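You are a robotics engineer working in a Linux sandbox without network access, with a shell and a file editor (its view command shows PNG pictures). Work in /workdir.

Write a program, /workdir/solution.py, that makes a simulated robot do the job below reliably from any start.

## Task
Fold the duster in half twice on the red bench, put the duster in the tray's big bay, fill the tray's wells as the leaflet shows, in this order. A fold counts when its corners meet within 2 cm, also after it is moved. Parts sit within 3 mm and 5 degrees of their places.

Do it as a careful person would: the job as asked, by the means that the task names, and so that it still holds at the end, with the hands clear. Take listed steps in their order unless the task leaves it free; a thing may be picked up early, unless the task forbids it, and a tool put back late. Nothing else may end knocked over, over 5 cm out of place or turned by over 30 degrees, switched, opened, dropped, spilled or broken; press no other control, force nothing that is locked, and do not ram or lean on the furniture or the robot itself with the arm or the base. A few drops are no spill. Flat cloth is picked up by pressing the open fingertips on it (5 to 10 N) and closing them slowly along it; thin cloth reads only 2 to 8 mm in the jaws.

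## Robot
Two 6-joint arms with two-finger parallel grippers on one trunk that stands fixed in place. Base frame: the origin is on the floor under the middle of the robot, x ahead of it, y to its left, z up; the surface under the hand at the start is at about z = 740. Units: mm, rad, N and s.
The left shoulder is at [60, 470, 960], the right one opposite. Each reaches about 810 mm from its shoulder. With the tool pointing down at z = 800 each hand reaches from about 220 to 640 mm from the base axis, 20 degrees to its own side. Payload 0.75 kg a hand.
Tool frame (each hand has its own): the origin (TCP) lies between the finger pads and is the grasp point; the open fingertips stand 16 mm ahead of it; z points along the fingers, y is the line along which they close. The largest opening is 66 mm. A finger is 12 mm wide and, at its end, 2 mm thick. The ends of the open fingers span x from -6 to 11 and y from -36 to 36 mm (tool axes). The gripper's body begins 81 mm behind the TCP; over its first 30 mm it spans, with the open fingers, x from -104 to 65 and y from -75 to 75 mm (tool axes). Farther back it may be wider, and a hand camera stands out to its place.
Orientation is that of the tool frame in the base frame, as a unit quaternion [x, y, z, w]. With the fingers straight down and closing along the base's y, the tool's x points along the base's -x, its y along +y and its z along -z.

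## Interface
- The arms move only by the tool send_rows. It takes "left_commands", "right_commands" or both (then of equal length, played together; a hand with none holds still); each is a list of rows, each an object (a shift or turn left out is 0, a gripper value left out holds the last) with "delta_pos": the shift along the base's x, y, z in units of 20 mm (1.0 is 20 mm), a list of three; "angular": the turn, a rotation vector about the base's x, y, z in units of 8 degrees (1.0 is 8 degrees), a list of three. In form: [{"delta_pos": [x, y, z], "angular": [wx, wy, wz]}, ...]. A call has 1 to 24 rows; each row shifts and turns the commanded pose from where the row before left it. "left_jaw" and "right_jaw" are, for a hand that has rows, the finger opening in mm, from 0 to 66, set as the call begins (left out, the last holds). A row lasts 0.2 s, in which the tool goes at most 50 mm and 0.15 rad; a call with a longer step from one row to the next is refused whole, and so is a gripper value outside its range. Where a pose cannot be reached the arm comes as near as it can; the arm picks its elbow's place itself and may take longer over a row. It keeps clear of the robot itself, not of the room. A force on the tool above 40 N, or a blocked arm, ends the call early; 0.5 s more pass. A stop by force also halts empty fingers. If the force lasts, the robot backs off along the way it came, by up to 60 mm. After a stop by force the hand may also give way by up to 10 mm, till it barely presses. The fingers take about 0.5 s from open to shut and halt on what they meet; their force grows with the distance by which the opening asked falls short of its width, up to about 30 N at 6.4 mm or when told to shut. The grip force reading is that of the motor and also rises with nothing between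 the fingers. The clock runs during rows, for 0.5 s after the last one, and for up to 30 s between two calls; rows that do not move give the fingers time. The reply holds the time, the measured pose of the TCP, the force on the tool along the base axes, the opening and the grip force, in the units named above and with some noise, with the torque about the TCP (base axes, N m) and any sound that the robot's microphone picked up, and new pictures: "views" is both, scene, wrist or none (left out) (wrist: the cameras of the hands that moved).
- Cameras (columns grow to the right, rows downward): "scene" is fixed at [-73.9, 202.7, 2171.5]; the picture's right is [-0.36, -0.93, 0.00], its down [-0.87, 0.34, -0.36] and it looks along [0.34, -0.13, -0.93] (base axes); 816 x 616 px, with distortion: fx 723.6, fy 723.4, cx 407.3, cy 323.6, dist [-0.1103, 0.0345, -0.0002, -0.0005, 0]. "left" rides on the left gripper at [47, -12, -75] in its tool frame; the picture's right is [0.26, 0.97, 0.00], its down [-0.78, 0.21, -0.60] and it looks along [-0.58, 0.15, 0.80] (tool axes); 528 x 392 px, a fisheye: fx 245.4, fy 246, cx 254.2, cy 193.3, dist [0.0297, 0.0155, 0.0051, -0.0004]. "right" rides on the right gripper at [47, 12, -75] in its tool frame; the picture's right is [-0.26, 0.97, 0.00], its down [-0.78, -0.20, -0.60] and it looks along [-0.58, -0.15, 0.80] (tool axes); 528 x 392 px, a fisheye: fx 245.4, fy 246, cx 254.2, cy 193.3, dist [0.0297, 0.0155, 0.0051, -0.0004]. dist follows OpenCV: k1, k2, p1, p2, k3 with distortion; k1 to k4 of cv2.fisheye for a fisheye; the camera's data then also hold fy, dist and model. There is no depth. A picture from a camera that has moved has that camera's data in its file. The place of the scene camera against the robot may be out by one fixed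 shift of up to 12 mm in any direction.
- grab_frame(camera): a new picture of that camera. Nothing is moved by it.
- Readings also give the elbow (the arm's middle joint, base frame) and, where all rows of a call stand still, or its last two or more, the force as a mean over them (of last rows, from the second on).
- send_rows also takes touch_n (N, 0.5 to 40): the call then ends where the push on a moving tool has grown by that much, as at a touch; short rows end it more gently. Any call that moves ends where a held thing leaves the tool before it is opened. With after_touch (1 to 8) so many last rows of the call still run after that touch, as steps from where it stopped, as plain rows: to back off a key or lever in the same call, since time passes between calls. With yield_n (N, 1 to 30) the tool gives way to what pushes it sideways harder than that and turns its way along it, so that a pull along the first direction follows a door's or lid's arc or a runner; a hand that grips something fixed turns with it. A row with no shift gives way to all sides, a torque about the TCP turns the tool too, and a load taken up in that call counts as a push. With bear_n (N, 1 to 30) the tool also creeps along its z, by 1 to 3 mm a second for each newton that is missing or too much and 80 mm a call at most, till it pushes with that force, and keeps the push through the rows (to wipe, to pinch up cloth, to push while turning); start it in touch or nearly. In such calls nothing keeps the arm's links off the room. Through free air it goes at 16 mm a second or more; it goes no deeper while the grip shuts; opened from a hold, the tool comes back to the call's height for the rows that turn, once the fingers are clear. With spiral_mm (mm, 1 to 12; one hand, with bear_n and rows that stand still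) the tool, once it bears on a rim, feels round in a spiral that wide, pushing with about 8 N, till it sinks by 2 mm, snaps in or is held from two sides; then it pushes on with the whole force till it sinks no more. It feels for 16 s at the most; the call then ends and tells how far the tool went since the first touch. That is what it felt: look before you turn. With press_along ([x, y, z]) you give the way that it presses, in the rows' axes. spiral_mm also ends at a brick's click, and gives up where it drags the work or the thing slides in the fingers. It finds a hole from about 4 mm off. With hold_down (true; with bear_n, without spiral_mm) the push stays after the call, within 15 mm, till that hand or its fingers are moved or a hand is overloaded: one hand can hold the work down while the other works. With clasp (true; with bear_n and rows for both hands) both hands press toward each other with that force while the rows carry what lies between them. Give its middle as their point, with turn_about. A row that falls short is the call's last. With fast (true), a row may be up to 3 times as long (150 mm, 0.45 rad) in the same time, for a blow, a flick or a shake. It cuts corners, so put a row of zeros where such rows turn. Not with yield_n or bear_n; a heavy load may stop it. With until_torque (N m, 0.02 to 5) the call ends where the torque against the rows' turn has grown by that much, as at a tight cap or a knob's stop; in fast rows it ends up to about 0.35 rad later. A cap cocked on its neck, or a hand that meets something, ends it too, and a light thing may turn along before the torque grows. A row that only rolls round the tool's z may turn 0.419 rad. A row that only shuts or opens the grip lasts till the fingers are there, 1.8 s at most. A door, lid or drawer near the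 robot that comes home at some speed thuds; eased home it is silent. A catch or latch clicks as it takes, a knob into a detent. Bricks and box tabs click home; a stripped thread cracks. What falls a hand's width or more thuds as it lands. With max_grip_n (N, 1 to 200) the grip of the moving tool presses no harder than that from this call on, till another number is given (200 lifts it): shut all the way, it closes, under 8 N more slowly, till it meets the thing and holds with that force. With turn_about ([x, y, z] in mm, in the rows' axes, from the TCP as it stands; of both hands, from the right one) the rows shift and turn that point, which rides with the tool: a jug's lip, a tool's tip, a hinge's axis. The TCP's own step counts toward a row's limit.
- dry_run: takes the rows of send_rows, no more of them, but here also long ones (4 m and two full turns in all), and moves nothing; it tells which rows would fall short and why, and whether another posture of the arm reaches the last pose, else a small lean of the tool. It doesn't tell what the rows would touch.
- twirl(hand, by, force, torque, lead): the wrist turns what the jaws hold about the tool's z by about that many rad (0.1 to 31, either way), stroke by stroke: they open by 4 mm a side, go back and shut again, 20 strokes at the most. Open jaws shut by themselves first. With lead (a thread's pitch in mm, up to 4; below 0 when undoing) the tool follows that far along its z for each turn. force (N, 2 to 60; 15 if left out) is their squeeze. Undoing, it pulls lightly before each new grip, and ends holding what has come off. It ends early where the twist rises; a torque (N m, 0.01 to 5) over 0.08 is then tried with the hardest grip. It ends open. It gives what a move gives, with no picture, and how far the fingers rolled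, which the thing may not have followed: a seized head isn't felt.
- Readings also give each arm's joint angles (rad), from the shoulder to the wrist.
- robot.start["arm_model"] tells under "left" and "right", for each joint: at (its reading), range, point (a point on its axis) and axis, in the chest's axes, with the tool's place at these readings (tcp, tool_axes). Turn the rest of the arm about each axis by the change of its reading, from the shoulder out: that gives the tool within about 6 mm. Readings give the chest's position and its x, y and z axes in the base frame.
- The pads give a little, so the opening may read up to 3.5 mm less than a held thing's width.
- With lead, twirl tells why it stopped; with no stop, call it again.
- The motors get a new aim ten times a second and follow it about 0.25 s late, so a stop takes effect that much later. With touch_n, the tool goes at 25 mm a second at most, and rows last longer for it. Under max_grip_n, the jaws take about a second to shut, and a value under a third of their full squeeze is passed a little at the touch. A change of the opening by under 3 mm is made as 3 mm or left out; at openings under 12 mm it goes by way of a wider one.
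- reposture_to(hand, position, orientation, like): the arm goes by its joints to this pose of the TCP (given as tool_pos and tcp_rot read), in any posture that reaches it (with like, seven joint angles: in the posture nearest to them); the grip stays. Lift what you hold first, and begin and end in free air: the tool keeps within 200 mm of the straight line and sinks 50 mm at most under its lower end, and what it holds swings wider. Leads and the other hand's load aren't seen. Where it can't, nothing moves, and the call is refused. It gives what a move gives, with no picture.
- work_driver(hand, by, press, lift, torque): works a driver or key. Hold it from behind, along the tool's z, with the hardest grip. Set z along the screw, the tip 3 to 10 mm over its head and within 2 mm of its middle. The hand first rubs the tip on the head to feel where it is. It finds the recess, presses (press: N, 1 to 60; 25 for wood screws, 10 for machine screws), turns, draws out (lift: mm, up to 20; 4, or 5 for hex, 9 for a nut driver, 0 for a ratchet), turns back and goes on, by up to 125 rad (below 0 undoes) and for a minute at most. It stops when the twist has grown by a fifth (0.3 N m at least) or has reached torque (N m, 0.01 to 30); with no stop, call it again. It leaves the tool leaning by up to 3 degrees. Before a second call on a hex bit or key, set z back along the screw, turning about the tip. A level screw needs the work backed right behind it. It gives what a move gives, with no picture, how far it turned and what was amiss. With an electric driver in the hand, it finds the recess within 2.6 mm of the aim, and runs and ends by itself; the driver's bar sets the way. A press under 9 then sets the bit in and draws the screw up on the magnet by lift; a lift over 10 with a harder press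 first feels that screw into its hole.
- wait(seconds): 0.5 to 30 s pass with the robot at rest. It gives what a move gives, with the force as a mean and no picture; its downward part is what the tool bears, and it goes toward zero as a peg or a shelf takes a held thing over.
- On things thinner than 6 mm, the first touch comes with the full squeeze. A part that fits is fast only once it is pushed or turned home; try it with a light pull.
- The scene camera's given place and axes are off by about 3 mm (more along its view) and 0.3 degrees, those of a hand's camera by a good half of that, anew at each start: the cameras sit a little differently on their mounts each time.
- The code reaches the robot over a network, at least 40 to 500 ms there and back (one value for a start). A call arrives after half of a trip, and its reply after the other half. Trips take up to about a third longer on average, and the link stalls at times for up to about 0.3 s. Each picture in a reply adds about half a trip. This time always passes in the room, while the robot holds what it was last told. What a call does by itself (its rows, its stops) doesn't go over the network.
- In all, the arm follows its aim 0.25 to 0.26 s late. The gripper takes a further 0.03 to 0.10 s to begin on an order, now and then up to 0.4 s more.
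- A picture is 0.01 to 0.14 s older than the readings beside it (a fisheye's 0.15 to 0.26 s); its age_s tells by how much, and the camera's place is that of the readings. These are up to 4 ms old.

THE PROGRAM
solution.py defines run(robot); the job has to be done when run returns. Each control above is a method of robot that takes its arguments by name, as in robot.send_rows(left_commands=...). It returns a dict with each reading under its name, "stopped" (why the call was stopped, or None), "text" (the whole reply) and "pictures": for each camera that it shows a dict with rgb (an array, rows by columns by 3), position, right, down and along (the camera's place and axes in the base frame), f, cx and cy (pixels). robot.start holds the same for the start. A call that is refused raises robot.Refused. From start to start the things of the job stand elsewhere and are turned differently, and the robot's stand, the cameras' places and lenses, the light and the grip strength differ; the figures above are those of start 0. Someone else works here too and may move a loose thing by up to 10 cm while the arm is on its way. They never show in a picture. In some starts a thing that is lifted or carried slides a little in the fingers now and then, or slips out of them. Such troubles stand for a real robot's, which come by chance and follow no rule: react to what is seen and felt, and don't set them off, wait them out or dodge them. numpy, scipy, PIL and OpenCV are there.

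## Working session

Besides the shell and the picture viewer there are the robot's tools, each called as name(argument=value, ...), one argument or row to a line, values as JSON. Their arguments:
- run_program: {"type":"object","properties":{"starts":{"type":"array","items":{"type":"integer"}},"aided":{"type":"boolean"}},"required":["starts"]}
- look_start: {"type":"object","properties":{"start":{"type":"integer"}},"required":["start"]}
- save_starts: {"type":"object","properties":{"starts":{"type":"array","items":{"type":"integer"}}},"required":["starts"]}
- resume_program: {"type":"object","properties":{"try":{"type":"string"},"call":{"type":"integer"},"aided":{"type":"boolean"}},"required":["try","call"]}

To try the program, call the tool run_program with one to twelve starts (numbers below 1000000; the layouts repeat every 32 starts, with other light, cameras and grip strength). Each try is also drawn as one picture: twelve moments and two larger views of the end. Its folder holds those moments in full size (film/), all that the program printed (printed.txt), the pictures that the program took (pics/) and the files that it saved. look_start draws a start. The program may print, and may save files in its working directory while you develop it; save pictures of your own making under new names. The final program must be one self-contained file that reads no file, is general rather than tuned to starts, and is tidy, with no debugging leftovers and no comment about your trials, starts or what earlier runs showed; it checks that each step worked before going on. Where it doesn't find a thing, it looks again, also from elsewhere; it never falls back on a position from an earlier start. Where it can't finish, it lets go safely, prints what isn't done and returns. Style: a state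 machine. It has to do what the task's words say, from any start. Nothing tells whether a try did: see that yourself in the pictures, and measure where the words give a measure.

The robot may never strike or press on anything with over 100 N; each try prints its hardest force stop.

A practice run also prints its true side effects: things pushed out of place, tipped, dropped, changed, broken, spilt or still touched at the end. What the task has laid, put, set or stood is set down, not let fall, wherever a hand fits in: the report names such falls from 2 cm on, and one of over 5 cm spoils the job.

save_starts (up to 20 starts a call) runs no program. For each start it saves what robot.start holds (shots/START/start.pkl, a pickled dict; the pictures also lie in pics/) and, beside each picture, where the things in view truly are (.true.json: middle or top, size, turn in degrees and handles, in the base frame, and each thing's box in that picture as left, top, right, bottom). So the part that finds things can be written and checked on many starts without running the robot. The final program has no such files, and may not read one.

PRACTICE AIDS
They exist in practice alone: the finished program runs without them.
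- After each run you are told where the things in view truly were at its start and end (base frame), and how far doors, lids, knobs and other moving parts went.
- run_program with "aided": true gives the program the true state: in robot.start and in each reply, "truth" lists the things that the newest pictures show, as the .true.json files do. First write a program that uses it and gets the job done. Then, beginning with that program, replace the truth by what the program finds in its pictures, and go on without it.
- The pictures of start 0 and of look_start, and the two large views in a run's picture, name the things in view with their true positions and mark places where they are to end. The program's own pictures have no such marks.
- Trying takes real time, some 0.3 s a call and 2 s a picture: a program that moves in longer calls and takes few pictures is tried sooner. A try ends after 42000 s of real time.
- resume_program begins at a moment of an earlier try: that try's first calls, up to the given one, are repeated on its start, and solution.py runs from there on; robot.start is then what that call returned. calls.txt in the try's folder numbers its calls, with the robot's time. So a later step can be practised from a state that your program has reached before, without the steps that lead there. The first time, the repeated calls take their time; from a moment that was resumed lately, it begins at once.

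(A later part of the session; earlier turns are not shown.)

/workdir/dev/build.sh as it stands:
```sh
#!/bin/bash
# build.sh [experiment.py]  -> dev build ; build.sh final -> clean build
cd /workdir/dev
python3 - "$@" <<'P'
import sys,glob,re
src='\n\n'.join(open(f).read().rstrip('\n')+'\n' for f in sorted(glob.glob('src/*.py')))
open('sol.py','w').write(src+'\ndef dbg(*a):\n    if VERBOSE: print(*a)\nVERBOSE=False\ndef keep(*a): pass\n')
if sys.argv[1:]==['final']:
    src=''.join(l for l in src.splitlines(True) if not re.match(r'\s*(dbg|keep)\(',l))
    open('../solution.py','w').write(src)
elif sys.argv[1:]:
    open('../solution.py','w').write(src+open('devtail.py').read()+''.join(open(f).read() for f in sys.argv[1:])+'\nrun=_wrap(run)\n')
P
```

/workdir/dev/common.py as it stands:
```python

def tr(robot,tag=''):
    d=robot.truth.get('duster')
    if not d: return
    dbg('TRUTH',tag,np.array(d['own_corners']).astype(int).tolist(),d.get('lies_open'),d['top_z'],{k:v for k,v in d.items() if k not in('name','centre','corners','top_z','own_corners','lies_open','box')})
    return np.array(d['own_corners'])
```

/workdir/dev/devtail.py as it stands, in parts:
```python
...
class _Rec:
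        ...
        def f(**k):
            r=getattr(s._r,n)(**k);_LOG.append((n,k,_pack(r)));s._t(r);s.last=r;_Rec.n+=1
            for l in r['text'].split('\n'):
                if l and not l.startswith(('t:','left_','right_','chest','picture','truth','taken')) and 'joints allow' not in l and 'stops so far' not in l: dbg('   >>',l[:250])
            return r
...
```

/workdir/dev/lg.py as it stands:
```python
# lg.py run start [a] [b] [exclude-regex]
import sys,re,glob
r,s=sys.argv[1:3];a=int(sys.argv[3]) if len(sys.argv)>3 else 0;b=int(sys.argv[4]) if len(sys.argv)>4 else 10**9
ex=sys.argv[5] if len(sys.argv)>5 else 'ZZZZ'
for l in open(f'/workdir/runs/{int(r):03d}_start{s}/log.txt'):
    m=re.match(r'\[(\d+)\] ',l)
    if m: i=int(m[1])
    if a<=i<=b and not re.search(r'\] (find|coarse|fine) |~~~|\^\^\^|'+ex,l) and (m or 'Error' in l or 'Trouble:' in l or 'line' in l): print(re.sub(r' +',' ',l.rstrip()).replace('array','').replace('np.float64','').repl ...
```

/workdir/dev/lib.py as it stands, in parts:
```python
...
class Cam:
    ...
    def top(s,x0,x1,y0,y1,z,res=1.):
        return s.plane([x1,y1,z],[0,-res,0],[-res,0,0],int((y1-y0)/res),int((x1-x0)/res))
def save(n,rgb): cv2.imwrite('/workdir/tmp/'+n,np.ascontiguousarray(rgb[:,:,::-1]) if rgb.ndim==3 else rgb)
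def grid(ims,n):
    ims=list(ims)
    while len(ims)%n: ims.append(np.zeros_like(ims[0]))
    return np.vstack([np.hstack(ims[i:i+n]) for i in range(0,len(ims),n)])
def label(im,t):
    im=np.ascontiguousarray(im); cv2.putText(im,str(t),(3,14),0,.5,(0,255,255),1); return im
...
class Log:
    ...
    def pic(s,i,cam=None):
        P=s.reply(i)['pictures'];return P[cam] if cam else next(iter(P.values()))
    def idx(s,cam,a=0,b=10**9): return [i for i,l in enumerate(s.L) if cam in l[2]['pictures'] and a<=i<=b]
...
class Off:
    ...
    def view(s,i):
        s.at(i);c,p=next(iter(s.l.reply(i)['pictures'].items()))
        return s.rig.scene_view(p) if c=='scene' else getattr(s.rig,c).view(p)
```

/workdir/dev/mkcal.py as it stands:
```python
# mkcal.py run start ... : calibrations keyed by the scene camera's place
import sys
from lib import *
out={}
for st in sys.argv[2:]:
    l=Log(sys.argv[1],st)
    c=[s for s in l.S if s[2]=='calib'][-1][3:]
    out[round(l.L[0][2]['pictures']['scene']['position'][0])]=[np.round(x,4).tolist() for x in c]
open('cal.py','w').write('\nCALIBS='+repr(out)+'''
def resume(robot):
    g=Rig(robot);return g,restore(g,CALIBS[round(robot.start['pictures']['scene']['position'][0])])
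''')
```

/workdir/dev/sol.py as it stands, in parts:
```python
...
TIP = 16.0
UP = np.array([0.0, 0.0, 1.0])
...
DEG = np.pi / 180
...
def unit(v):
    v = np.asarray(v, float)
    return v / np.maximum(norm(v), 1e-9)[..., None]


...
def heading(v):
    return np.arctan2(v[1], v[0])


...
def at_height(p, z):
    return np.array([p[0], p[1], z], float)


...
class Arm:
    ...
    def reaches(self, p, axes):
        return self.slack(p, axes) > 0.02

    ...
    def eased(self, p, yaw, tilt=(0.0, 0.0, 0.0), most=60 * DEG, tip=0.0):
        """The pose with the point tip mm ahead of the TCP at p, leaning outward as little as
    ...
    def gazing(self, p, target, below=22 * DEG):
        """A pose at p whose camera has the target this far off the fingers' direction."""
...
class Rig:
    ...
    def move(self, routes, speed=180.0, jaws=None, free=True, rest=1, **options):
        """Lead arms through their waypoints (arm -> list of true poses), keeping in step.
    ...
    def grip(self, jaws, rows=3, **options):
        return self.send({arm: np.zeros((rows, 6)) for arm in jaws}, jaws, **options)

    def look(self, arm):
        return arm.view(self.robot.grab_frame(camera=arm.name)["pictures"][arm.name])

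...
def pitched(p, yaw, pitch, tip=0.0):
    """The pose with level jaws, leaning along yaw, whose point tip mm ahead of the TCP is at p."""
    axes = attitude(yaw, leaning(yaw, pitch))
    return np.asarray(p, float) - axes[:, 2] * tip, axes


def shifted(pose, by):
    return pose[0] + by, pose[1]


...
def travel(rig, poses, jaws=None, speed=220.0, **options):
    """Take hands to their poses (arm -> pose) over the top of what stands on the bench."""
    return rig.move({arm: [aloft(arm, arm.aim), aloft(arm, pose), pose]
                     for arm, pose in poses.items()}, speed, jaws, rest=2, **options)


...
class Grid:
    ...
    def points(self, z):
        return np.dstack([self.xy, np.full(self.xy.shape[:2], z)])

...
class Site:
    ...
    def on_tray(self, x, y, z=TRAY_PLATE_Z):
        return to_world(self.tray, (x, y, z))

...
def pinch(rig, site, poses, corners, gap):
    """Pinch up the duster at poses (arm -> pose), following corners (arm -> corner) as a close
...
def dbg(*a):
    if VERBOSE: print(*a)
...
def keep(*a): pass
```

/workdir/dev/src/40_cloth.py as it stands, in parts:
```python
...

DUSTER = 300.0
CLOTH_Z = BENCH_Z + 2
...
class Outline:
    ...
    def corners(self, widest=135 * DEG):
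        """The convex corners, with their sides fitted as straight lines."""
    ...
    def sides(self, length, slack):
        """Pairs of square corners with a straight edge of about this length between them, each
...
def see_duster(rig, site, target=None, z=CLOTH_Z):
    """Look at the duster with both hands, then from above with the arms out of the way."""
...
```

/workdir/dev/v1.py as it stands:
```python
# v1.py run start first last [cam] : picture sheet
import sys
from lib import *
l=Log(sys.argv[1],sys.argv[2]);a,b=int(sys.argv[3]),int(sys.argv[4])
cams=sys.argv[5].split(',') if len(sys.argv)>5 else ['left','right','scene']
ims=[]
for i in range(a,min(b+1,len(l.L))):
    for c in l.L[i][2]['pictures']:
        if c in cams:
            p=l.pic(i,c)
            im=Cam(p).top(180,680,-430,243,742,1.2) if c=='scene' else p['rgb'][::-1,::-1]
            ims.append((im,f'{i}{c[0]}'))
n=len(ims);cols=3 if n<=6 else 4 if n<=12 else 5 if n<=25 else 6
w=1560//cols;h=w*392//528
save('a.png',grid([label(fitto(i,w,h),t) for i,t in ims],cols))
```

run_program(
  starts=[1,10,24,26,5,21],
  aided=true,
)

```text
start 1: the program ran to its end; ended at 571 s after 273 calls; force stops 0; side effects: none; picture: runs/018_start1/film.png
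truly, at the start (base frame, mm): duster middle [446.0, 19.0, 756.0], its own corners [[381.0, 109.0, 741.0], [427.0, 23.0, 740.0], [535.0, -111.0, 741.0], [404.0, 47.0, 755.0]], 25% lying open; red bench top [590.0, 0.0, 740.0], turned -90.0 degrees; tray's big bay top [531.0, -305.0, 748.0], turned -90.0 degrees; oil bottle middle [349.0, 535.0, 785.0], turned -66.0 degrees; beeswax tin middle [296.0, 302.0, 758.0], turned 84.0 degrees; soap bottle middle [503.0, 524.0, 785.0], turned -138.0 degrees; black filler stick middle [569.0, 447.0, 768.0], turned 129.0 degrees; red filler stick middle [766.0, 416.0, 768.0], turned 10.0 degrees; cream filler stick middle [461.0, 318.0, 768.0], turned -81.0 degrees; cork rubber middle [309.0, 435.0, 765.0], turned -19.0 degrees; wooden kit tray middle [468.0, -305.0, 756.0], turned -90.0 degrees
truly, at the end (base frame, mm): duster middle [463.0, -32.0, 745.0], its own corners [[268.0, -135.0, 746.0], [485.0, -137.0, 741.0], [605.0, 43.0, 741.0], [396.0, 133.0, 741.0]], 67% lying open; red bench top [590.0, 0.0, 740.0], turned -90.0 degrees; tray's big bay top [531.0, -305.0, 748.0], turned -90.0 degrees; oil bottle middle [349.0, 535.0, 785.0], turned -66.0 degrees; beeswax tin middle [296.0, 302.0, 758.0], turned 84.0 degrees; soap bottle middle [503.0, 524.0, 785.0], turned -138.0 degrees; black filler stick middle [569.0, 447.0, 768.0], turned 129.0 degrees; red filler stick middle [766.0, 416.0, 768.0], turned 10.0 degrees; cream filler stick middle [461.0, 318.0, 768.0], turned -81.0 degrees; cork rubber middle [309.0, 435.0, 765.0], turned -19.0 degrees; wooden kit tray middle [468.0, -305.0, 756.0], turned -90.0 degrees

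start 10: the program ran to its end; ended at 325 s after 173 calls; force stops 0; side effects: care cloth is still touched; picture: runs/018_start10/film.png
truly, at the start (base frame, mm): duster middle [499.0, 65.0, 754.0], its own corners [[416.0, 141.0, 741.0], [467.0, 45.0, 741.0], [614.0, -48.0, 741.0], [439.0, 87.0, 763.0]], 28% lying open; red bench top [590.0, 0.0, 740.0], turned -90.0 degrees; tray's big bay top [531.0, -305.0, 748.0], turned -90.0 degrees; oil bottle middle [689.0, 176.0, 785.0], turned 150.0 degrees; beeswax tin middle [459.0, 516.0, 758.0], turned 24.0 degrees; soap bottle middle [603.0, 443.0, 785.0], turned 72.0 degrees; black filler stick middle [543.0, 288.0, 768.0], turned -166.0 degrees; red filler stick middle [363.0, 277.0, 768.0], turned 127.0 degrees; cream filler stick middle [579.0, 365.0, 768.0], turned 99.0 degrees; cork rubber middle [664.0, 379.0, 765.0], turned -111.0 degrees; wooden kit tray middle [468.0, -305.0, 756.0], turned -90.0 degrees
truly, at the end (base frame, mm): duster middle [384.0, 21.0, 747.0], its own corners [[293.0, 162.0, 744.0], [297.0, 165.0, 746.0], [354.0, -117.0, 762.0], [358.0, -140.0, 741.0]], 43% lying open; red bench top [590.0, 0.0, 740.0], turned -90.0 degrees; tray's big bay top [531.0, -305.0, 748.0], turned -90.0 degrees; oil bottle middle [689.0, 176.0, 785.0], turned 150.0 degrees; beeswax tin middle [459.0, 516.0, 758.0], turned 24.0 degrees; soap bottle middle [603.0, 443.0, 785.0], turned 72.0 degrees; black filler stick middle [500.0, 338.0, 768.0], turned 163.0 degrees; red filler stick middle [358.0, 339.0, 768.0], turned 154.0 degrees; cream filler stick middle [579.0, 365.0, 768.0], turned 99.0 degrees; cork rubber middle [664.0, 379.0, 765.0], turned -111.0 degrees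; wooden kit tray middle [468.0, -305.0, 756.0], turned -90.0 degrees
room to hold the duster there")
<run_path>.Trouble: the hands have no room to hold the duster there

start 24: the program ran to its end; ended at 388 s after 213 calls; force stops 1, the hardest at 59 N; side effects: none; picture: runs/018_start24/film.png
truly, at the start (base frame, mm): duster middle [451.0, 9.0, 758.0], its own corners [[377.0, 108.0, 741.0], [442.0, 40.0, 741.0], [514.0, -133.0, 741.0], [383.0, 34.0, 747.0]], 27% lying open; red bench top [590.0, 0.0, 740.0], turned -90.0 degrees; tray's big bay top [531.0, -305.0, 748.0], turned -90.0 degrees; oil bottle middle [587.0, 505.0, 785.0], turned 15.0 degrees; beeswax tin middle [322.0, 267.0, 758.0], turned 168.0 degrees; soap bottle middle [384.0, 448.0, 785.0], turned -89.0 degrees; black filler stick middle [712.0, 379.0, 768.0], turned 149.0 degrees; red filler stick middle [492.0, 252.0, 768.0], turned 163.0 degrees; cream filler stick middle [612.0, 178.0, 768.0], turned 69.0 degrees; cork rubber middle [630.0, 272.0, 765.0], turned 65.0 degrees; wooden kit tray middle [468.0, -305.0, 756.0], turned -90.0 degrees
truly, at the end (base frame, mm): duster middle [389.0, 49.0, 746.0], its own corners [[331.0, -122.0, 746.0], [343.0, 30.0, 770.0], [329.0, 205.0, 741.0], [325.0, 192.0, 741.0]], 43% lying open; red bench top [590.0, 0.0, 740.0], turned -90.0 degrees; tray's big bay top [531.0, -305.0, 748.0], turned -90.0 degrees; oil bottle middle [587.0, 505.0, 785.0], turned 15.0 degrees; beeswax tin middle [326.0, 332.0, 758.0], turned 180.0 degrees; soap bottle middle [384.0, 448.0, 785.0], turned -89.0 degrees; black filler stick middle [712.0, 379.0, 768.0], turned 149.0 degrees; red filler stick middle [503.0, 334.0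, 768.0], turned 164.0 degrees; cream filler stick middle [562.0, 391.0, 768.0], turned 81.0 degrees; cork rubber middle [639.0, 333.0, 765.0], turned 78.0 degrees; wooden kit tray middle [468.0, -305.0, 756.0], turned -90.0 degrees
the folded duster is within reach")
<run_path>.Trouble: no end of the folded duster is within reach

start 26: the program ran to its end; ended at 459 s after 226 calls; force stops 2, the hardest at 43 N; side effects: care cloth is still touched; picture: runs/018_start26/film.png
truly, at the start (base frame, mm): duster middle [457.0, 16.0, 755.0], its own corners [[454.0, 121.0, 741.0], [462.0, 9.0, 741.0], [518.0, -122.0, 744.0], [423.0, 57.0, 741.0]], 24% lying open; red bench top [590.0, 0.0, 740.0], turned -90.0 degrees; tray's big bay top [531.0, -305.0, 748.0], turned -90.0 degrees; oil bottle middle [310.0, 277.0, 785.0], turned -172.0 degrees; beeswax tin middle [637.0, 425.0, 758.0], turned -25.0 degrees; soap bottle middle [734.0, 329.0, 785.0], turned 58.0 degrees; red filler stick middle [385.0, 264.0, 768.0], turned -122.0 degrees; cream filler stick middle [552.0, 263.0, 768.0], turned -63.0 degrees; cork rubber middle [392.0, 422.0, 765.0], turned -34.0 degrees; wooden kit tray middle [468.0, -305.0, 756.0], turned -90.0 degrees
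truly, at the end (base frame, mm): duster middle [230.0, -22.0, 943.0], its own corners [[221.0, -29.0, 780.0], [232.0, 71.0, 800.0], [210.0, 44.0, 1059.0], [210.0, -55.0, 972.0]], 7% lying open; red bench top [590.0, 0.0, 740.0], turned -90.0 degrees; tray's big bay top [531.0, -305.0, 748.0], turned -90.0 degrees; oil bottle middle [320.0, 342.0, 785.0], turned -159.0 degrees; beeswax tin middle [637.0, 425.0, 758.0], turned -25.0 degrees; soap bottle middle [734.0, 329.0, 785.0], turned 58.0 degrees; black filler stick middle [449.0, 508.0, 768.0], turned 47.0 degrees; red filler stick middle [457.0, 343.0, 768.0], turned -109.0 degrees; cream filler stick middle [558.0, 343.0, 768.0], turned -13.0 degrees; cork rubber middle [392.0, 422.0, 765.0], turned -34.0 degrees; wooden kit tray middle [468.0, -305.0, 756.0], turned -90.0 degrees
ts limit at 40 N (the readings are from after the stop); the commanded pose is now the measured one

start 5: the program ran to its end; ended at 606 s after 299 calls; force stops 0; side effects: none; picture: runs/018_start5/film.png
truly, at the start (base frame, mm): duster middle [592.0, 29.0, 756.0], its own corners [[552.0, 136.0, 741.0], [588.0, 42.0, 741.0], [671.0, -122.0, 741.0], [517.0, 56.0, 741.0]], 30% lying open; red bench top [640.0, 0.0, 740.0], turned -90.0 degrees; tray's big bay top [581.0, -305.0, 748.0], turned -90.0 degrees; oil bottle middle [447.0, 431.0, 785.0], turned -155.0 degrees; beeswax tin middle [666.0, 414.0, 758.0], turned -17.0 degrees; soap bottle middle [567.0, 413.0, 785.0], turned 164.0 degrees; black filler stick middle [423.0, 226.0, 768.0], turned 161.0 degrees; red filler stick middle [379.0, 504.0, 768.0], turned -71.0 degrees; cream filler stick middle [472.0, 175.0, 768.0], turned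 56.0 degrees; cork rubber middle [694.0, 305.0, 765.0], turned 119.0 degrees; wooden kit tray middle [518.0, -305.0, 756.0], turned -90.0 degrees
truly, at the end (base frame, mm): duster middle [581.0, 58.0, 745.0], its own corners [[460.0, 209.0, 756.0], [643.0, 185.0, 750.0], [718.0, -76.0, 742.0], [455.0, -96.0, 747.0]], 71% lying open; red bench top [640.0, 0.0, 740.0], turned -90.0 degrees; tray's big bay top [581.0, -305.0, 748.0], turned -90.0 degrees; oil bottle middle [447.0, 431.0, 785.0], turned -155.0 degrees; beeswax tin middle [666.0, 414.0, 758.0], turned -17.0 degrees; soap bottle middle [567.0, 413.0, 785.0], turned 164.0 degrees; black filler stick middle [429.0, 342.0, 768.0], turned 162.0 degrees; red filler stick middle [379.0, 504.0, 768.0], turned -71.0 degrees; cream filler stick middle [511.0, 341.0, 768.0], turned 75.0 degrees; cork rubber middle [694.0, 305.0, 765.0], turned 119.0 degrees; wooden kit tray middle [518.0, -305.0, 756.0], turned -90.0 degrees

start 21: the program ran to its end; ended at 486 s after 269 calls; force stops 0; side effects: care cloth is still touched; picture: runs/018_start21/film.png
truly, at the start (base frame, mm): duster middle [623.0, -59.0, 757.0], its own corners [[571.0, 30.0, 741.0], [616.0, -45.0, 741.0], [713.0, -195.0, 741.0], [572.0, -4.0, 768.0]], 25% lying open; red bench top [640.0, -50.0, 740.0], turned -90.0 degrees; tray's big bay top [581.0, -355.0, 748.0], turned -90.0 degrees; oil bottle middle [707.0, 234.0, 785.0], turned 40.0 degrees; beeswax tin middle [457.0, 79.0, 758.0], turned 98.0 degrees; soap bottle middle [686.0, 149.0, 785.0], turned 84.0 degrees; black filler stick middle [498.0, 291.0, 768.0], turned -166.0 degrees; red filler stick middle [344.0, 390.0, 768.0], turned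 -56.0 degrees; cream filler stick middle [428.0, 244.0, 768.0], turned 144.0 degrees; cork rubber middle [359.0, 288.0, 765.0], turned 159.0 degrees; wooden kit tray middle [518.0, -355.0, 756.0], turned -90.0 degrees
truly, at the end (base frame, mm): duster middle [341.0, 9.0, 931.0], its own corners [[349.0, -2.0, 741.0], [398.0, 7.0, 953.0], [287.0, -10.0, 1039.0], [290.0, 5.0, 829.0]], 9% lying open; red bench top [640.0, -50.0, 740.0], turned -90.0 degrees; tray's big bay top [581.0, -355.0, 748.0], turned -90.0 degrees; oil bottle middle [691.0, 346.0, 785.0], turned 49.0 degrees; beeswax tin middle [467.0, 423.0, 758.0], turned 75.0 degrees; soap bottle middle [629.0, 407.0, 785.0], turned 127.0 degrees; black filler stick middle [485.0, 343.0, 768.0], turned 163.0 degrees; red filler stick middle [344.0, 390.0, 768.0], turned -56.0 degrees; cream filler stick middle [568.0, 345.0, 768.0], turned 166.0 degrees; cork rubber middle [406.0, 344.0, 765.0], turned 160.0 degrees; wooden kit tray middle [518.0, -355.0, 756.0], turned -90.0 degrees
left hand): the arm was blocked (hand on the other arm); the commanded pose is now the measured one
```

```bash
cd /workdir/dev; cat > v2.py <<'E'
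# v2.py run [starts]: outlines of all starts
import sys
from lib import *
ims=[];n=0
for d in sorted(glob.glob(f'/workdir/runs/{int(sys.argv[1]):03d}_*')):
    st=d.split('start')[1]
    if sys.argv[2:] and st not in sys.argv[2:]: continue
    o=Off(sys.argv[1],st);l=o.l;row=[];k=2.6
    for s in l.S:
        if s[2]!='outline': continue
        v=o.view(l.idx('scene',0,s[0])[-1]);c=Cam(l.pic(l.idx('scene',0,s[0])[-1],'scene'));c.p,c.R=v.position,v.axes
        im=c.top(220,720,-230,280,742,k).copy();f=lambda p:(int((280-p[1])/k),int((720-p[0])/k))
        for p,a in s[4]: cv2.circle(im,f(p),2,(0,255,255),-1)
        if s[5] is not None:
            for j,p in enumerate(s[5]): cv2.circle(im,f(p),2,(255,0,0),-1);cv2.putText(im,str(j),f(p),0,.4,(255,255,255))
        row.append(label(im,f'{st}:{s[0]}'))
    ims.append(row)
n=min(8,max(map(len,ims)))
save('a.png',np.vstack([grid(r,n) for r in ims if r]))
E
python3 v2.py 18; for s in 1 10 24 26 5 21; do echo == $s; python3 lg.py 18 $s 44 999 'TRUTH \[|TRUTH (pinched|free)|grasp|carry|down|close look|pressed|pinched|see |smooth| placed \[\(|released \[.{2},|nearest|own views' | cut -c1-150; done
```

```text
== 1
[44] first grip right [465.1 -86.7 742. ]
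[57] TRUTH [[406,6,741],[401,-47,741],[597,-102,810],[557,-88,741]] 0.22 [53.]
[74] TRUTH [[538,232,754],[308,53,744],[533,-155,745],[426,64,744]] 0.63 []
[81] spans 271.45 266.34
[89] free corners [(([387.7,198.8,742. ]),128),(([317. ,-12.1,742. ]),92)]
[97] free corners [(([387.3,197.8,742. ]),129),(([316.8,-7. ,742. ]),92)]
[109] TRUTH [[568,199,741],[581,-92,766],[339,-15,741],[464,96,741]] 0.61 []
[109] take side 1 4.96 [334.8 -9.2 742. ] [597.4 -87.3 742. ]
[118] TROUBLE the left hand does not hold the duster
[126] TRUTH [[567,199,745],[587,-102,753],[359,-35,741],[464,95,741]] 0.63 []
[126] first grip right [382.3 44.4 742. ]
[139] TRUTH [[338,16,741],[414,28,751],[566,-67,829],[493,33,741]] 0.31 []
[156] TRUTH [[539,239,807],[542,94,754],[471,-120,746],[571,111,743]] 0.32 [35.]
[156] TROUBLE the right hand can't get at the duster's corner
[164] TRUTH [[502,257,742],[542,96,755],[471,-120,746],[571,112,742]] 0.35 [36.]
[164] first grip right [464.1 64.1 742. ]
[177] TRUTH [[470,29,741],[681,-8,796],[512,24,741],[418,-11,746]] 0.25 [42. 66.]
[194] TRUTH [[412,0,741],[490,-30,740],[351,16,741],[541,194,807]] 0.37 [63.]
[201] spans 263.86 248.93
[209] free corners [(([305.2,215.6,742. ]),87),(([317.8,-94.3,742. ]),89)]
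[212] free corners [(([305.2,215.3,742. ]),88),(([317.7,-93.7,742. ]),88)]
[216] placed [([322.8,192.6,746.3]),([329.8,-74.1,747.2])] [0,0] ['','']
[216] TRUTH placed [[306,212,743],[325,-98,741],[327,-90,766],[324,194,759]] 0.47 [30. 26.]
[221] TRUTH released [[306,202,743],[337,-112,741],[319,-94,752],[314,193,760]] 0.49 [21. 28.]
[226] TRUTH [[306,202,743],[337,-112,741],[319,-94,752],[314,193,760]] 0.49 [21. 28.]
[226] STRIP
[226] take end 1 0.18 left [ 335.3 -108.7 742. ] [472.9 -89.1 742. ]
[253] free corners [None,(([ 250.2,-137.1,742. ]),86)]
[261] free corners [None,(([ 248.1,-128.5,742. ]),94)]
[273] TRUTH [[268,-135,746],[485,-137,741],[605,43,741],[396,133,741]] 0.67 []
[273] FOLD2 False
== 10
[78] first grip right [542.6 -46.3 742. ]
[91] TRUTH [[306,-56,741],[399,55,741],[631,-78,815],[516,-77,742]] 0.29 []
[108] TRUTH [[535,258,799],[335,106,742],[488,-162,746],[389,18,743]] 0.50 []
[115] TROUBLE the right hand does not hold the duster
[123] TRUTH [[556,269,759],[333,126,742],[454,-151,744],[381,36,743]] 0.57 []
[123] take side 1 0.75 [333. 125.7 742. ] [ 455.2 -149.6 742. ]
[140] free corners [(([286.8,210.2,742. ]),85),(([ 316. ,-101.4,742. ]),98)]
[143] free corners [(([288.2,207.5,742. ]),87),(([ 316. ,-100.9,742. ]),98)]
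[147] placed [([303. ,188.2,746.9]),([328.5,-83.4,745.9])] [0,0] ['','']
[147] TRUTH placed [[283,204,744],[299,192,768],[321,-94,759],[317,-101,741]] 0.46 [31. 20.]
[152] TRUTH released [[282,197,743],[285,200,746],[308,-95,749],[332,-114,741]] 0.47 [ 5. 32.]
[157] TRUTH [[282,197,743],[285,200,746],[308,-95,749],[332,-114,741]] 0.47 [ 5. 32.]
[157] STRIP
[157] take end 2 0.24 left [ 334.6 -114.4 742. ] [462.4 -98. 742. ]
[173] Traceback (most recent call last):
 File "solution.py",line 2032,in run
 File "solution.py",line 2091,in run
 File "solution.py",line 2079,in second
 File "solution.py",line 1346,in fold
 File "solution.py",line 1203,in lift
 File "solution.py",line 1203,in <genexpr>
 File "solution.py",line 1193,in at
 File "solution.py",line 1182,in poses
<run_path>.Trouble: the hands have no room to hold the duster there
== 24
[113] first grip right [ 462.3 -105.1 742. ]
[126] TRUTH [[351,-33,741],[423,-37,741],[621,-66,794],[517,5,752]] 0.37 []
[143] TRUTH [[543,234,799],[312,69,743],[463,-114,741],[546,79,749]] 0.52 []
[150] spans 267.33 266.28
[158] free corners [None,(([297. ,-77.8,742. ]),94)]
[166] free corners [None,(([299.3,-76.7,742. ]),93)]
[178] TRUTH [[582,198,749],[578,-95,741],[335,-78,741],[430,217,741]] 0.68 []
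[178] take side 1 4.88 [328.9 -71.2 742. ] [604.7 -80.5 742. ]
[196] free corners [(([317.7,199.1,742. ]),97),(([ 332. ,-109.8,742. ]),90)]
[199] free corners [(([317.2,198.8,742. ]),102),(([ 332.2,-109.6,742. ]),90)]
[203] placed [([329.3,177.2,748.3]),([350.3,-96.6,745.1])] [1,0] ['','']
[203] TRUTH placed [[341,-118,741],[361,-119,758],[325,180,741],[327,191,741]] 0.41 [26. 11.]
[205] >> stopped in row 1 (left hand): the force on the tool passed its limit at 59 N (the readings are from after the stop); the commanded pose is no
[208] TRUTH released [[331,-122,746],[343,30,770],[329,205,741],[325,192,741]] 0.43 [14.]
[213] TRUTH [[331,-122,746],[343,30,770],[329,205,741],[325,192,741]] 0.43 [14.]
[213] STRIP
[213] Traceback (most recent call last):
 File "solution.py",line 2032,in run
 File "solution.py",line 2091,in run
 File "solution.py",line 2078,in second
 File "solution.py",line 1329,in take_end
<run_path>.Trouble: no end of the folded duster is within reach
== 26
[91] first grip right [ 449.1 -106. 742. ]
[104] TRUTH [[340,-6,742],[362,-3,749],[623,-44,814],[447,-46,756]] 0.27 [23.]
[121] TRUTH [[529,238,809],[500,202,741],[507,-57,741],[465,95,742]] 0.28 []
[121] TROUBLE the right hand can't get at the duster's corner
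[129] TRUTH [[541,249,755],[500,201,740],[507,-57,741],[465,94,742]] 0.30 [65.]
[129] first grip right [466.8 79.7 742. ]
[142] TRUTH [[553,33,741],[447,34,741],[551,-147,741],[556,-11,845]] 0.21 []
[147] >> stopped in row 1 (left hand): the force on the tool passed its limit at 43 N (the readings are from after the stop); the commanded pose is no
[159] TRUTH [[562,135,743],[528,202,801],[316,14,743],[533,-32,775]] 0.50 []
[166] spans 264.60 265.06
[173] free corners [(([303.2,191.1,742. ]),95),(([ 333.4,-114.3,742. ]),99)]
[176] free corners [(([302.1,191.1,742. ]),95),(([ 333.7,-114.4,742. ]),98)]
[180] placed [([316.4,171.5,746.2]),([344.7,-95.4,746. ])] [0,0] ['','']
[180] TRUTH placed [[296,192,741],[301,184,755],[331,-111,760],[331,-112,742]] 0.48 [17. 18.]
[185] TRUTH released [[284,184,741],[289,179,742],[329,-110,745],[331,-113,741]] 0.49 [7. 5.]
[190] TRUTH [[284,184,741],[289,179,742],[329,-110,745],[331,-113,741]] 0.49 [7. 5.]
[190] STRIP
[190] take end 2 0.33 left [ 332.7 -116. 742. ] [ 474.6 -103.4 742. ]
[215] free corners [(([347.2,52.9,742. ]),93),(([328.6,-48.9,742. ]),98)]
[223] free corners [(([398.8,61.9,742. ]),4),None]
[226] >> stopped in row 2 (left hand): the force on the tool passed its limit at 40 N (the readings are from after the stop); the commanded pose is no
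[226] Traceback (most recent call last):
 File "solution.py",line 2032,in run
 File "solution.py",line 2091,in run
 File "solution.py",line 2079,in second
 File "solution.py",line 1347,in fold
 File "solution.py",line 1211,in draw_on
 File "solution.py",line 1189,in go
<run_path>.Trouble: the duster could not be moved: stopped in row 2 (left hand): the force on the tool passed its limit at 40 N (the readings are from
== 5
[76] first grip right [ 615.6 -104.9 742. ]
[83] TROUBLE the right hand does not hold the duster
[90] TRUTH [[552,136,741],[588,42,741],[677,-120,741],[506,42,741]] 0.30 []
[90] first grip right [525.2 -29.9 742. ]
[103] TRUTH [[433,49,741],[490,-50,742],[500,43,742],[599,-10,838]] 0.27 [67.]
[120] TRUTH [[542,239,750],[426,241,744],[340,-52,745],[499,-53,742]] 0.60 []
[127] spans 269.73 308.72
[134] TROUBLE the duster is not in view
[143] TRUTH [[442,124,767],[455,132,745],[541,-105,744],[367,0,755]] 0.33 [27.]
[143] first grip right [439.3 -40.8 742. ]
[156] TRUTH [[417,38,750],[444,11,741],[686,51,747],[581,-63,851]] 0.38 [39.]
[173] TRUTH [[541,212,747],[512,232,765],[379,4,749],[491,-20,743]] 0.41 [40.]
[180] spans 261.82 252.92
[187] TROUBLE the duster is not in view
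[196] TRUTH [[384,133,755],[490,162,745],[570,-104,758],[383,-60,747]] 0.36 []
[196] first grip right [463.2 -68.9 742. ]
[209] TRUTH [[401,36,754],[395,30,765],[564,-156,746],[587,-53,829]] 0.33 [14.]
[226] TRUTH [[366,145,742],[517,224,794],[381,12,749],[488,-69,742]] 0.45 []
[233] spans 263.65 184.70
[241] free corners [(([357.7,173.2,742. ]),97),(([341. ,-30.8,742. ]),91)]
[248] free corners [(([358.5,175.9,742. ]),97),(([341.3,-29.2,742. ]),95)]
[260] TRUTH [[639,-35,761],[617,118,753],[373,84,743],[347,-35,741]] 0.67 []
[260] take side 1 8.94 [679.9 140.7 742. ] [366.6 174.7 742. ]
[265] >> right hand out of reach,approached as far as the arm can: row 3 (row 3: joint 2 at its end (1 is at the shoulder); short by 9.0 mm and 0.0 ra
[278] free corners [None,None]
[286] free corners [None,(([418.3,-90.3,742. ]),97)]
[299] TRUTH [[460,209,756],[643,185,750],[718,-76,742],[455,-96,747]] 0.71 []
== 21
[150] first grip right [ 649.5 -169.3 742. ]
[163] TRUTH [[476,69,742],[474,-61,742],[640,-81,884],[498,12,763]] 0.21 [65.]
[180] TRUTH [[552,186,774],[336,29,744],[610,-87,741],[423,74,741]] 0.48 []
[187] spans 266.86 258.65
[195] free corners [(([406.4,168.4,742. ]),87),(([330.8,-19.6,742. ]),91)]
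[203] free corners [None,(([334.9,-34.3,742. ]),91)]
[215] TRUTH [[599,215,745],[610,-79,761],[351,-35,741],[428,270,741]] 0.79 []
[215] take side 2 2.61 [439. 268.2 742. ] [357.5 -37.8 742. ]
[232] free corners [(([312. ,195.9,742. ]),81),(([ 356.4,-112.8,742. ]),92)]
[235] free corners [(([312.2,195. ,742. ]),82),(([ 355.8,-111.3,742. ]),95)]
[239] placed [([331. ,179. ,744.4]),([369.3,-88.6,745.1])] [0,0] ['','']
[239] TRUTH placed [[301,196,744],[350,-109,749],[357,-96,764],[312,191,757]] 0.47 [18. 21.]
[244] TRUTH released [[313,213,741],[333,-97,750],[328,-86,754],[318,202,751]] 0.47 [16. 13.]
[249] TRUTH [[313,213,741],[333,-97,750],[328,-86,754],[318,202,751]] 0.47 [16. 13.]
[249] STRIP
[249] take end 1 0.27 left [ 337.4 -100.6 742. ] [477.4 -99.5 742. ]
[269] >> stopped in row 16 (left hand): the arm was blocked (hand on the other arm); the commanded pose is now the measured one
[269] Traceback (most recent call last):
 File "solution.py",line 2032,in run
 File "solution.py",line 2091,in run
 File "solution.py",line 2079,in second
 File "solution.py",line 1346,in fold
 File "solution.py",line 1203,in lift
 File "solution.py",line 1189,in go
<run_path>.Trouble: the duster could not be moved: stopped in row 16 (left hand): the arm was blocked (hand on the other arm); the commanded pose is n
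```

View /workdir/tmp/a.png

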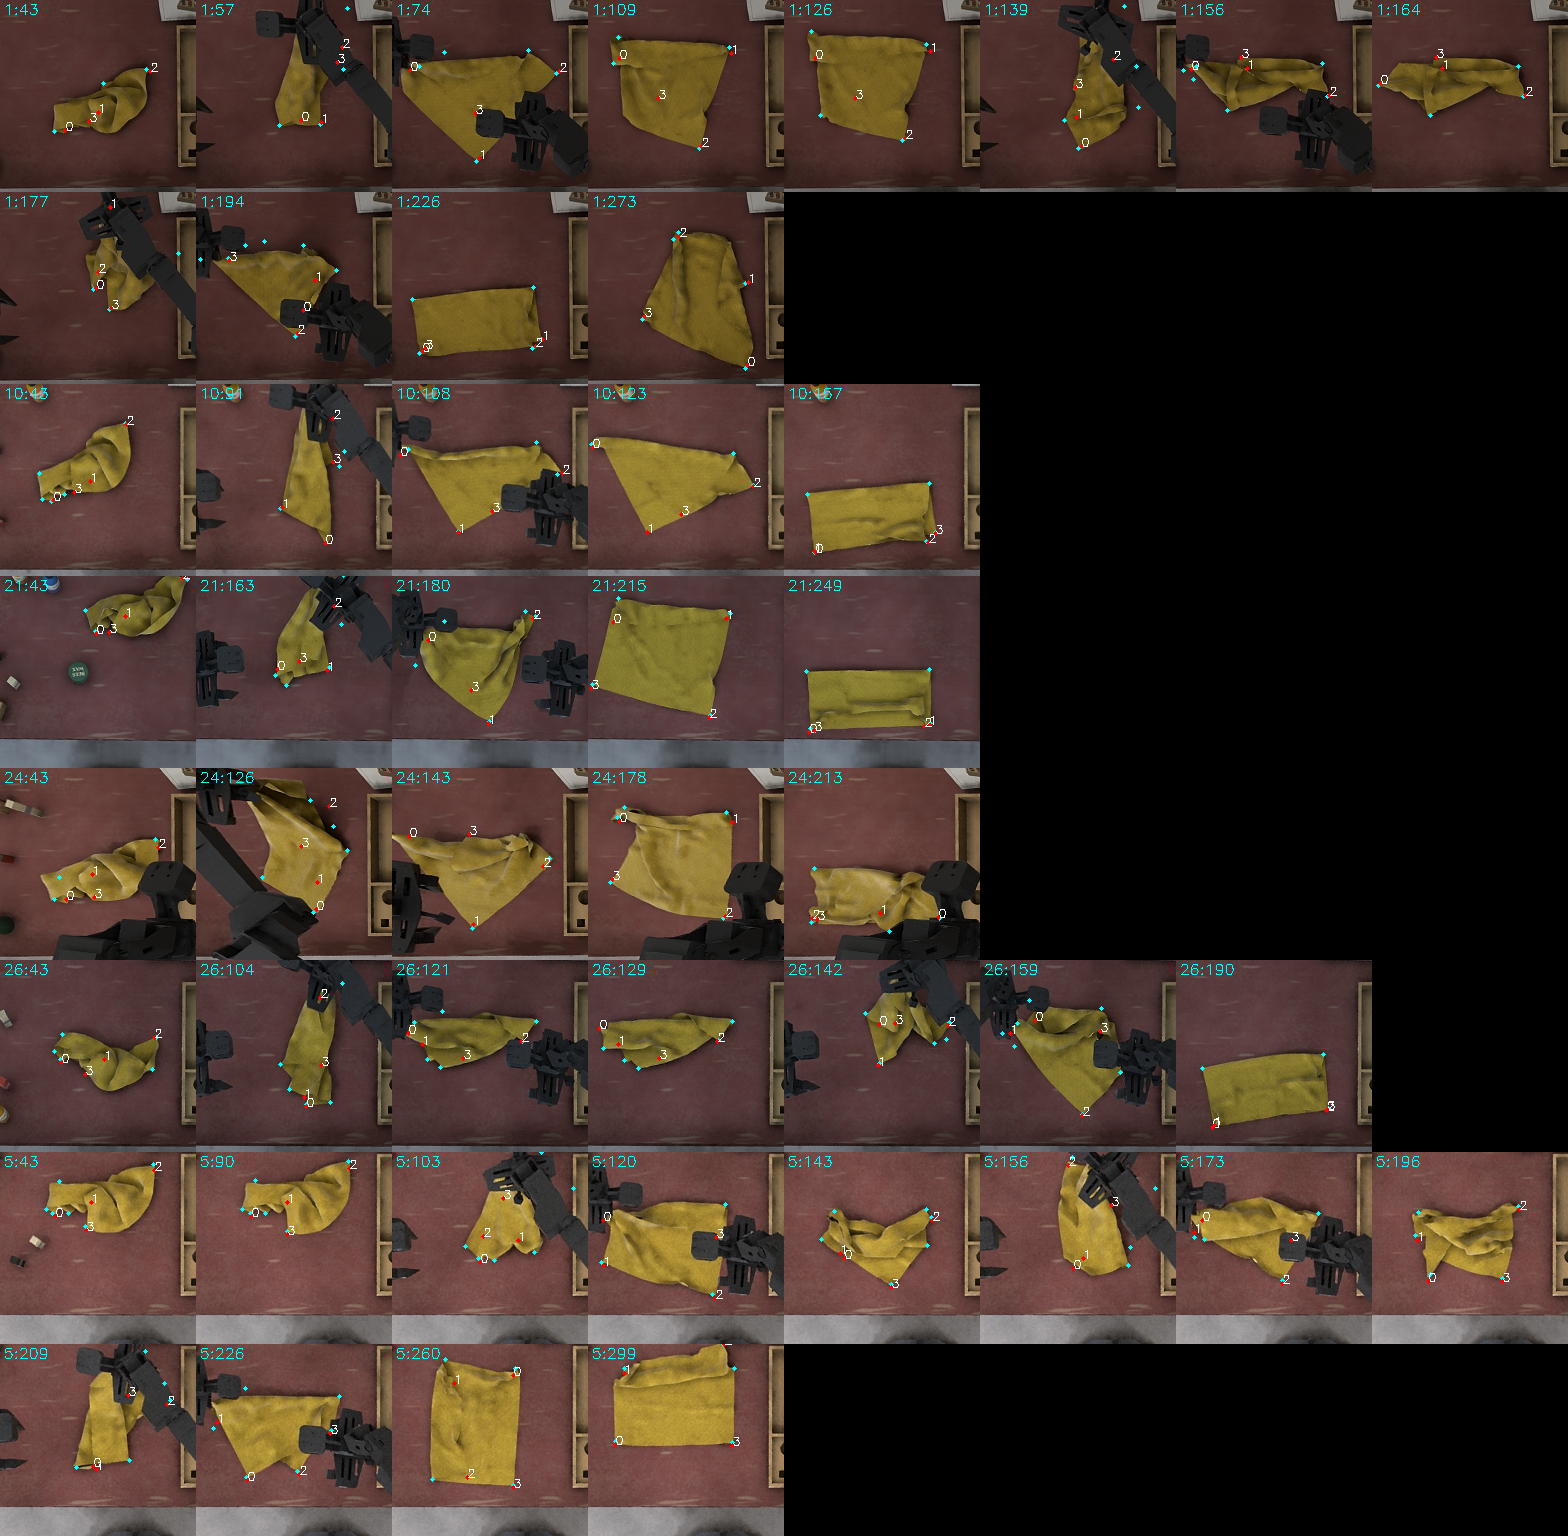

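```bash
cd /workdir/dev; sed -i 's/^DUSTER = 300.0/DUSTER = 310.0/' src/40_cloth.py; python3 mkcal.py 18 1 24 5 10 21 26
cat > exp10.py <<'E'

GAP=44
def run(robot):
    g,site=resume(robot);L,R=g.arms
    o=see_duster(g,site)
    S=o.sides(150,30);S.sort(key=lambda s:s[1].point[1])
    (_,a,b),(_,c,d)=S[0],S[-1]
    mid=(a.point+b.point+c.point+d.point)/4;u=unit(c.point+d.point-a.point-b.point)
    yaw=heading(u)-np.pi/2;f=site.front
    dbg(mid,yaw/DEG)
    travel(g,{L:L.gazing((330,300,900),(350,0,790),below=5*DEG)})
    pose=next(p for p in (pitched(at_height(mid,741),yaw,t*DEG,TIP) for t in range(0,50,5)) if R.reaches(*p))
    pinch(g,site,{R:pose},{},GAP)
    def at(x,y,h,yaw=np.pi/2): return R.eased(np.array([x,y,740+h]),yaw,tip=TIP)
    for r in ([at(*mid[:2],80,yaw)],[at(mid[0],0,200,yaw)],[at(f+40,-40,220),at(f-25,-40,200)],[at(f-10,-40,125),at(f+70,-40,80)],[at(f+190,-40,40),at(f+225,-40,8)]):
        g.move({R:r},speed=80,rest=2);g.look(L);keep('truth',str(R.gap))
    g.grip({R:24},rows=4);g.move({R:[shifted(R.aim,UP*60)]},speed=80);g.look(L);keep('truth','open')
    o=see_duster(g,site)
    far=sorted(o.corners(),key=lambda k:-k.point[0])[:2]
    sp=o.points[np.argmax(o.points[:,0]-10*abs(o.points[:,1]-o.middle[1]))]
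    travel(g,{L:L.gazing((400,130,950),site.on_tray(63,60),below=5*DEG)})
    pinch(g,site,{R:pitched(at_height(sp-[20,0,0],741),np.pi/2,0,TIP)},{},50)
    B=site.on_tray(63,0)
    for r in ([at(sp[0]-80,sp[1],190)],[at(B[0],B[1]+150,180,0)],[at(B[0],B[1]+130,160,0),at(B[0],B[1]+40,120,0)],[at(B[0],B[1]-60,60,0),at(B[0],B[1]-75,20,0)]):
        g.move({R:r},speed=80,rest=2);g.look(L);keep('truth',str(R.gap))
    g.grip({R:20},rows=4);g.move({R:[shifted(R.aim,UP*60)]},speed=80);g.look(R);keep('truth','open')
    see_duster(g,site,site.on_tray(63,0),755)
E
./build.sh common.py cal.py exp10.py
```

```text
(no output)
```

resume_program(
  try="018_start26",
  call=190,
  aided=true,
)

```text
start 26: the program ran to its end; ended at 486 s after 57 calls; force stops 1, the hardest at 43 N; side effects: none; picture: runs/019_start26/film.png
truly, at the start (base frame, mm): duster middle [457.0, 16.0, 755.0], its own corners [[454.0, 121.0, 741.0], [462.0, 9.0, 741.0], [518.0, -122.0, 744.0], [423.0, 57.0, 741.0]], 24% lying open; red bench top [590.0, 0.0, 740.0], turned -90.0 degrees; tray's big bay top [531.0, -305.0, 748.0], turned -90.0 degrees; oil bottle middle [310.0, 277.0, 785.0], turned -172.0 degrees; beeswax tin middle [637.0, 425.0, 758.0], turned -25.0 degrees; soap bottle middle [734.0, 329.0, 785.0], turned 58.0 degrees; red filler stick middle [385.0, 264.0, 768.0], turned -122.0 degrees; cream filler stick middle [552.0, 263.0, 768.0], turned -63.0 degrees; cork rubber middle [392.0, 422.0, 765.0], turned -34.0 degrees; wooden kit tray middle [468.0, -305.0, 756.0], turned -90.0 degrees
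truly, at the end (base frame, mm): duster middle [530.0, -270.0, 759.0], its own corners [[559.0, -123.0, 741.0], [470.0, -263.0, 749.0], [425.0, -333.0, 767.0], [550.0, -189.0, 740.0]], 34% lying open; red bench top [590.0, 0.0, 740.0], turned -90.0 degrees; tray's big bay top [531.0, -305.0, 748.0], turned -90.0 degrees; oil bottle middle [320.0, 342.0, 785.0], turned -159.0 degrees; beeswax tin middle [637.0, 425.0, 758.0], turned -25.0 degrees; soap bottle middle [734.0, 329.0, 785.0], turned 58.0 degrees; black filler stick middle [449.0, 508.0, 768.0], turned 47.0 degrees; red filler stick middle [457.0, 343.0, 768.0], turned -109.0 degrees; cream filler stick middle [558.0, 343.0, 768.0], turned -13.0 degrees; cork rubber middle [392.0, 422.0, 765.0], turned -34.0 degrees; wooden kit tray middle [468.0, -305.0, 756.0], turned -90.0 degrees
```

```bash
cd /workdir/dev; python3 lg.py 19 26; python3 v1.py 19 26 6 100
```

```text
[5] see 0.51 [162.5 317.7] [(331,-116,100),(474,-103,92),(437,212,91),(287,182,89)]
[5] TRUTH [[284,184,741],[289,179,742],[329,-110,745],[331,-113,741]] 0.49 [7. 5.]
[5] [382.6 44. 742. ] 7.57
[10] pressed [('r',8,11,([3.5,5.1,3.2]),([-4.,-6.,11.]),False)]
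[13] pinched [1.7] ['']
[13] TRUTH pinched [[287,190,741],[300,166,743],[313,-86,747],[325,-96,741]] 0.45 [27. 17.]
[15] TRUTH 1.7 [[288,191,741],[281,124,741],[285,-25,741],[325,-96,741]] 0.42 [67.]
[17] TRUTH 1.7 [[427,115,741],[344,46,792],[320,31,810],[349,-95,742]] 0.22 [34.]
[19] TRUTH 1.7 [[293,50,741],[186,-68,791],[177,-92,815],[338,-30,741]] 0.15 [35.]
[21] TRUTH 1.7 [[294,50,741],[227,-81,705],[238,-130,740],[334,-31,741]] 0.20 [61.]
[23] TRUTH 1.7 [[334,49,741],[329,-110,741],[370,-151,742],[379,-34,741]] 0.29 [58.]
[26] TRUTH open [[334,49,741],[327,-116,741],[371,-151,742],[379,-34,741]] 0.30 [56.]
[31] see 0.30 [158.9 233.8] [(253,-80,75),(331,-119,75),(374,-155,97),(493,-105,110),(318,59,79)]
[31] TRUTH [[334,49,741],[327,-116,741],[371,-151,742],[379,-34,741]] 0.30 [56.]
[36] pressed [('r',90,1,([2.3,3.2,1.3]),([-8.,-9.,10.]),False)]
[39] pinched [1.9] ['']
[39] TRUTH pinched [[338,49,741],[346,-120,741],[387,-153,742],[391,-33,741]] 0.28 [53.]
[41] TRUTH 1.9 [[335,48,741],[392,-99,802],[403,-163,859],[449,-60,741]] 0.17 []
[43] TRUTH 1.9 [[472,-33,741],[490,-135,803],[465,-107,838],[551,-148,741]] 0.16 [51.]
[45] TRUTH 1.9 [[510,-32,741],[469,-180,761],[418,-248,777],[552,-157,741]] 0.28 []
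[47] TRUTH 1.9 [[559,-123,741],[472,-264,749],[425,-333,767],[550,-189,740]] 0.34 [67.]
[50] TRUTH open [[559,-123,741],[470,-263,749],[425,-333,767],[550,-189,740]] 0.34 [67.]
[55] see 0.39 [165.7 298.1] [(430,-356,125),(510,-425,108),(562,-413,128),(624,-179,125),(556,-124,98),(451,-207,104),(432,-310,142)]
[55] TRUTH [[559,-123,741],[470,-263,749],[425,-333,767],[550,-189,740]] 0.34 [67.]
```

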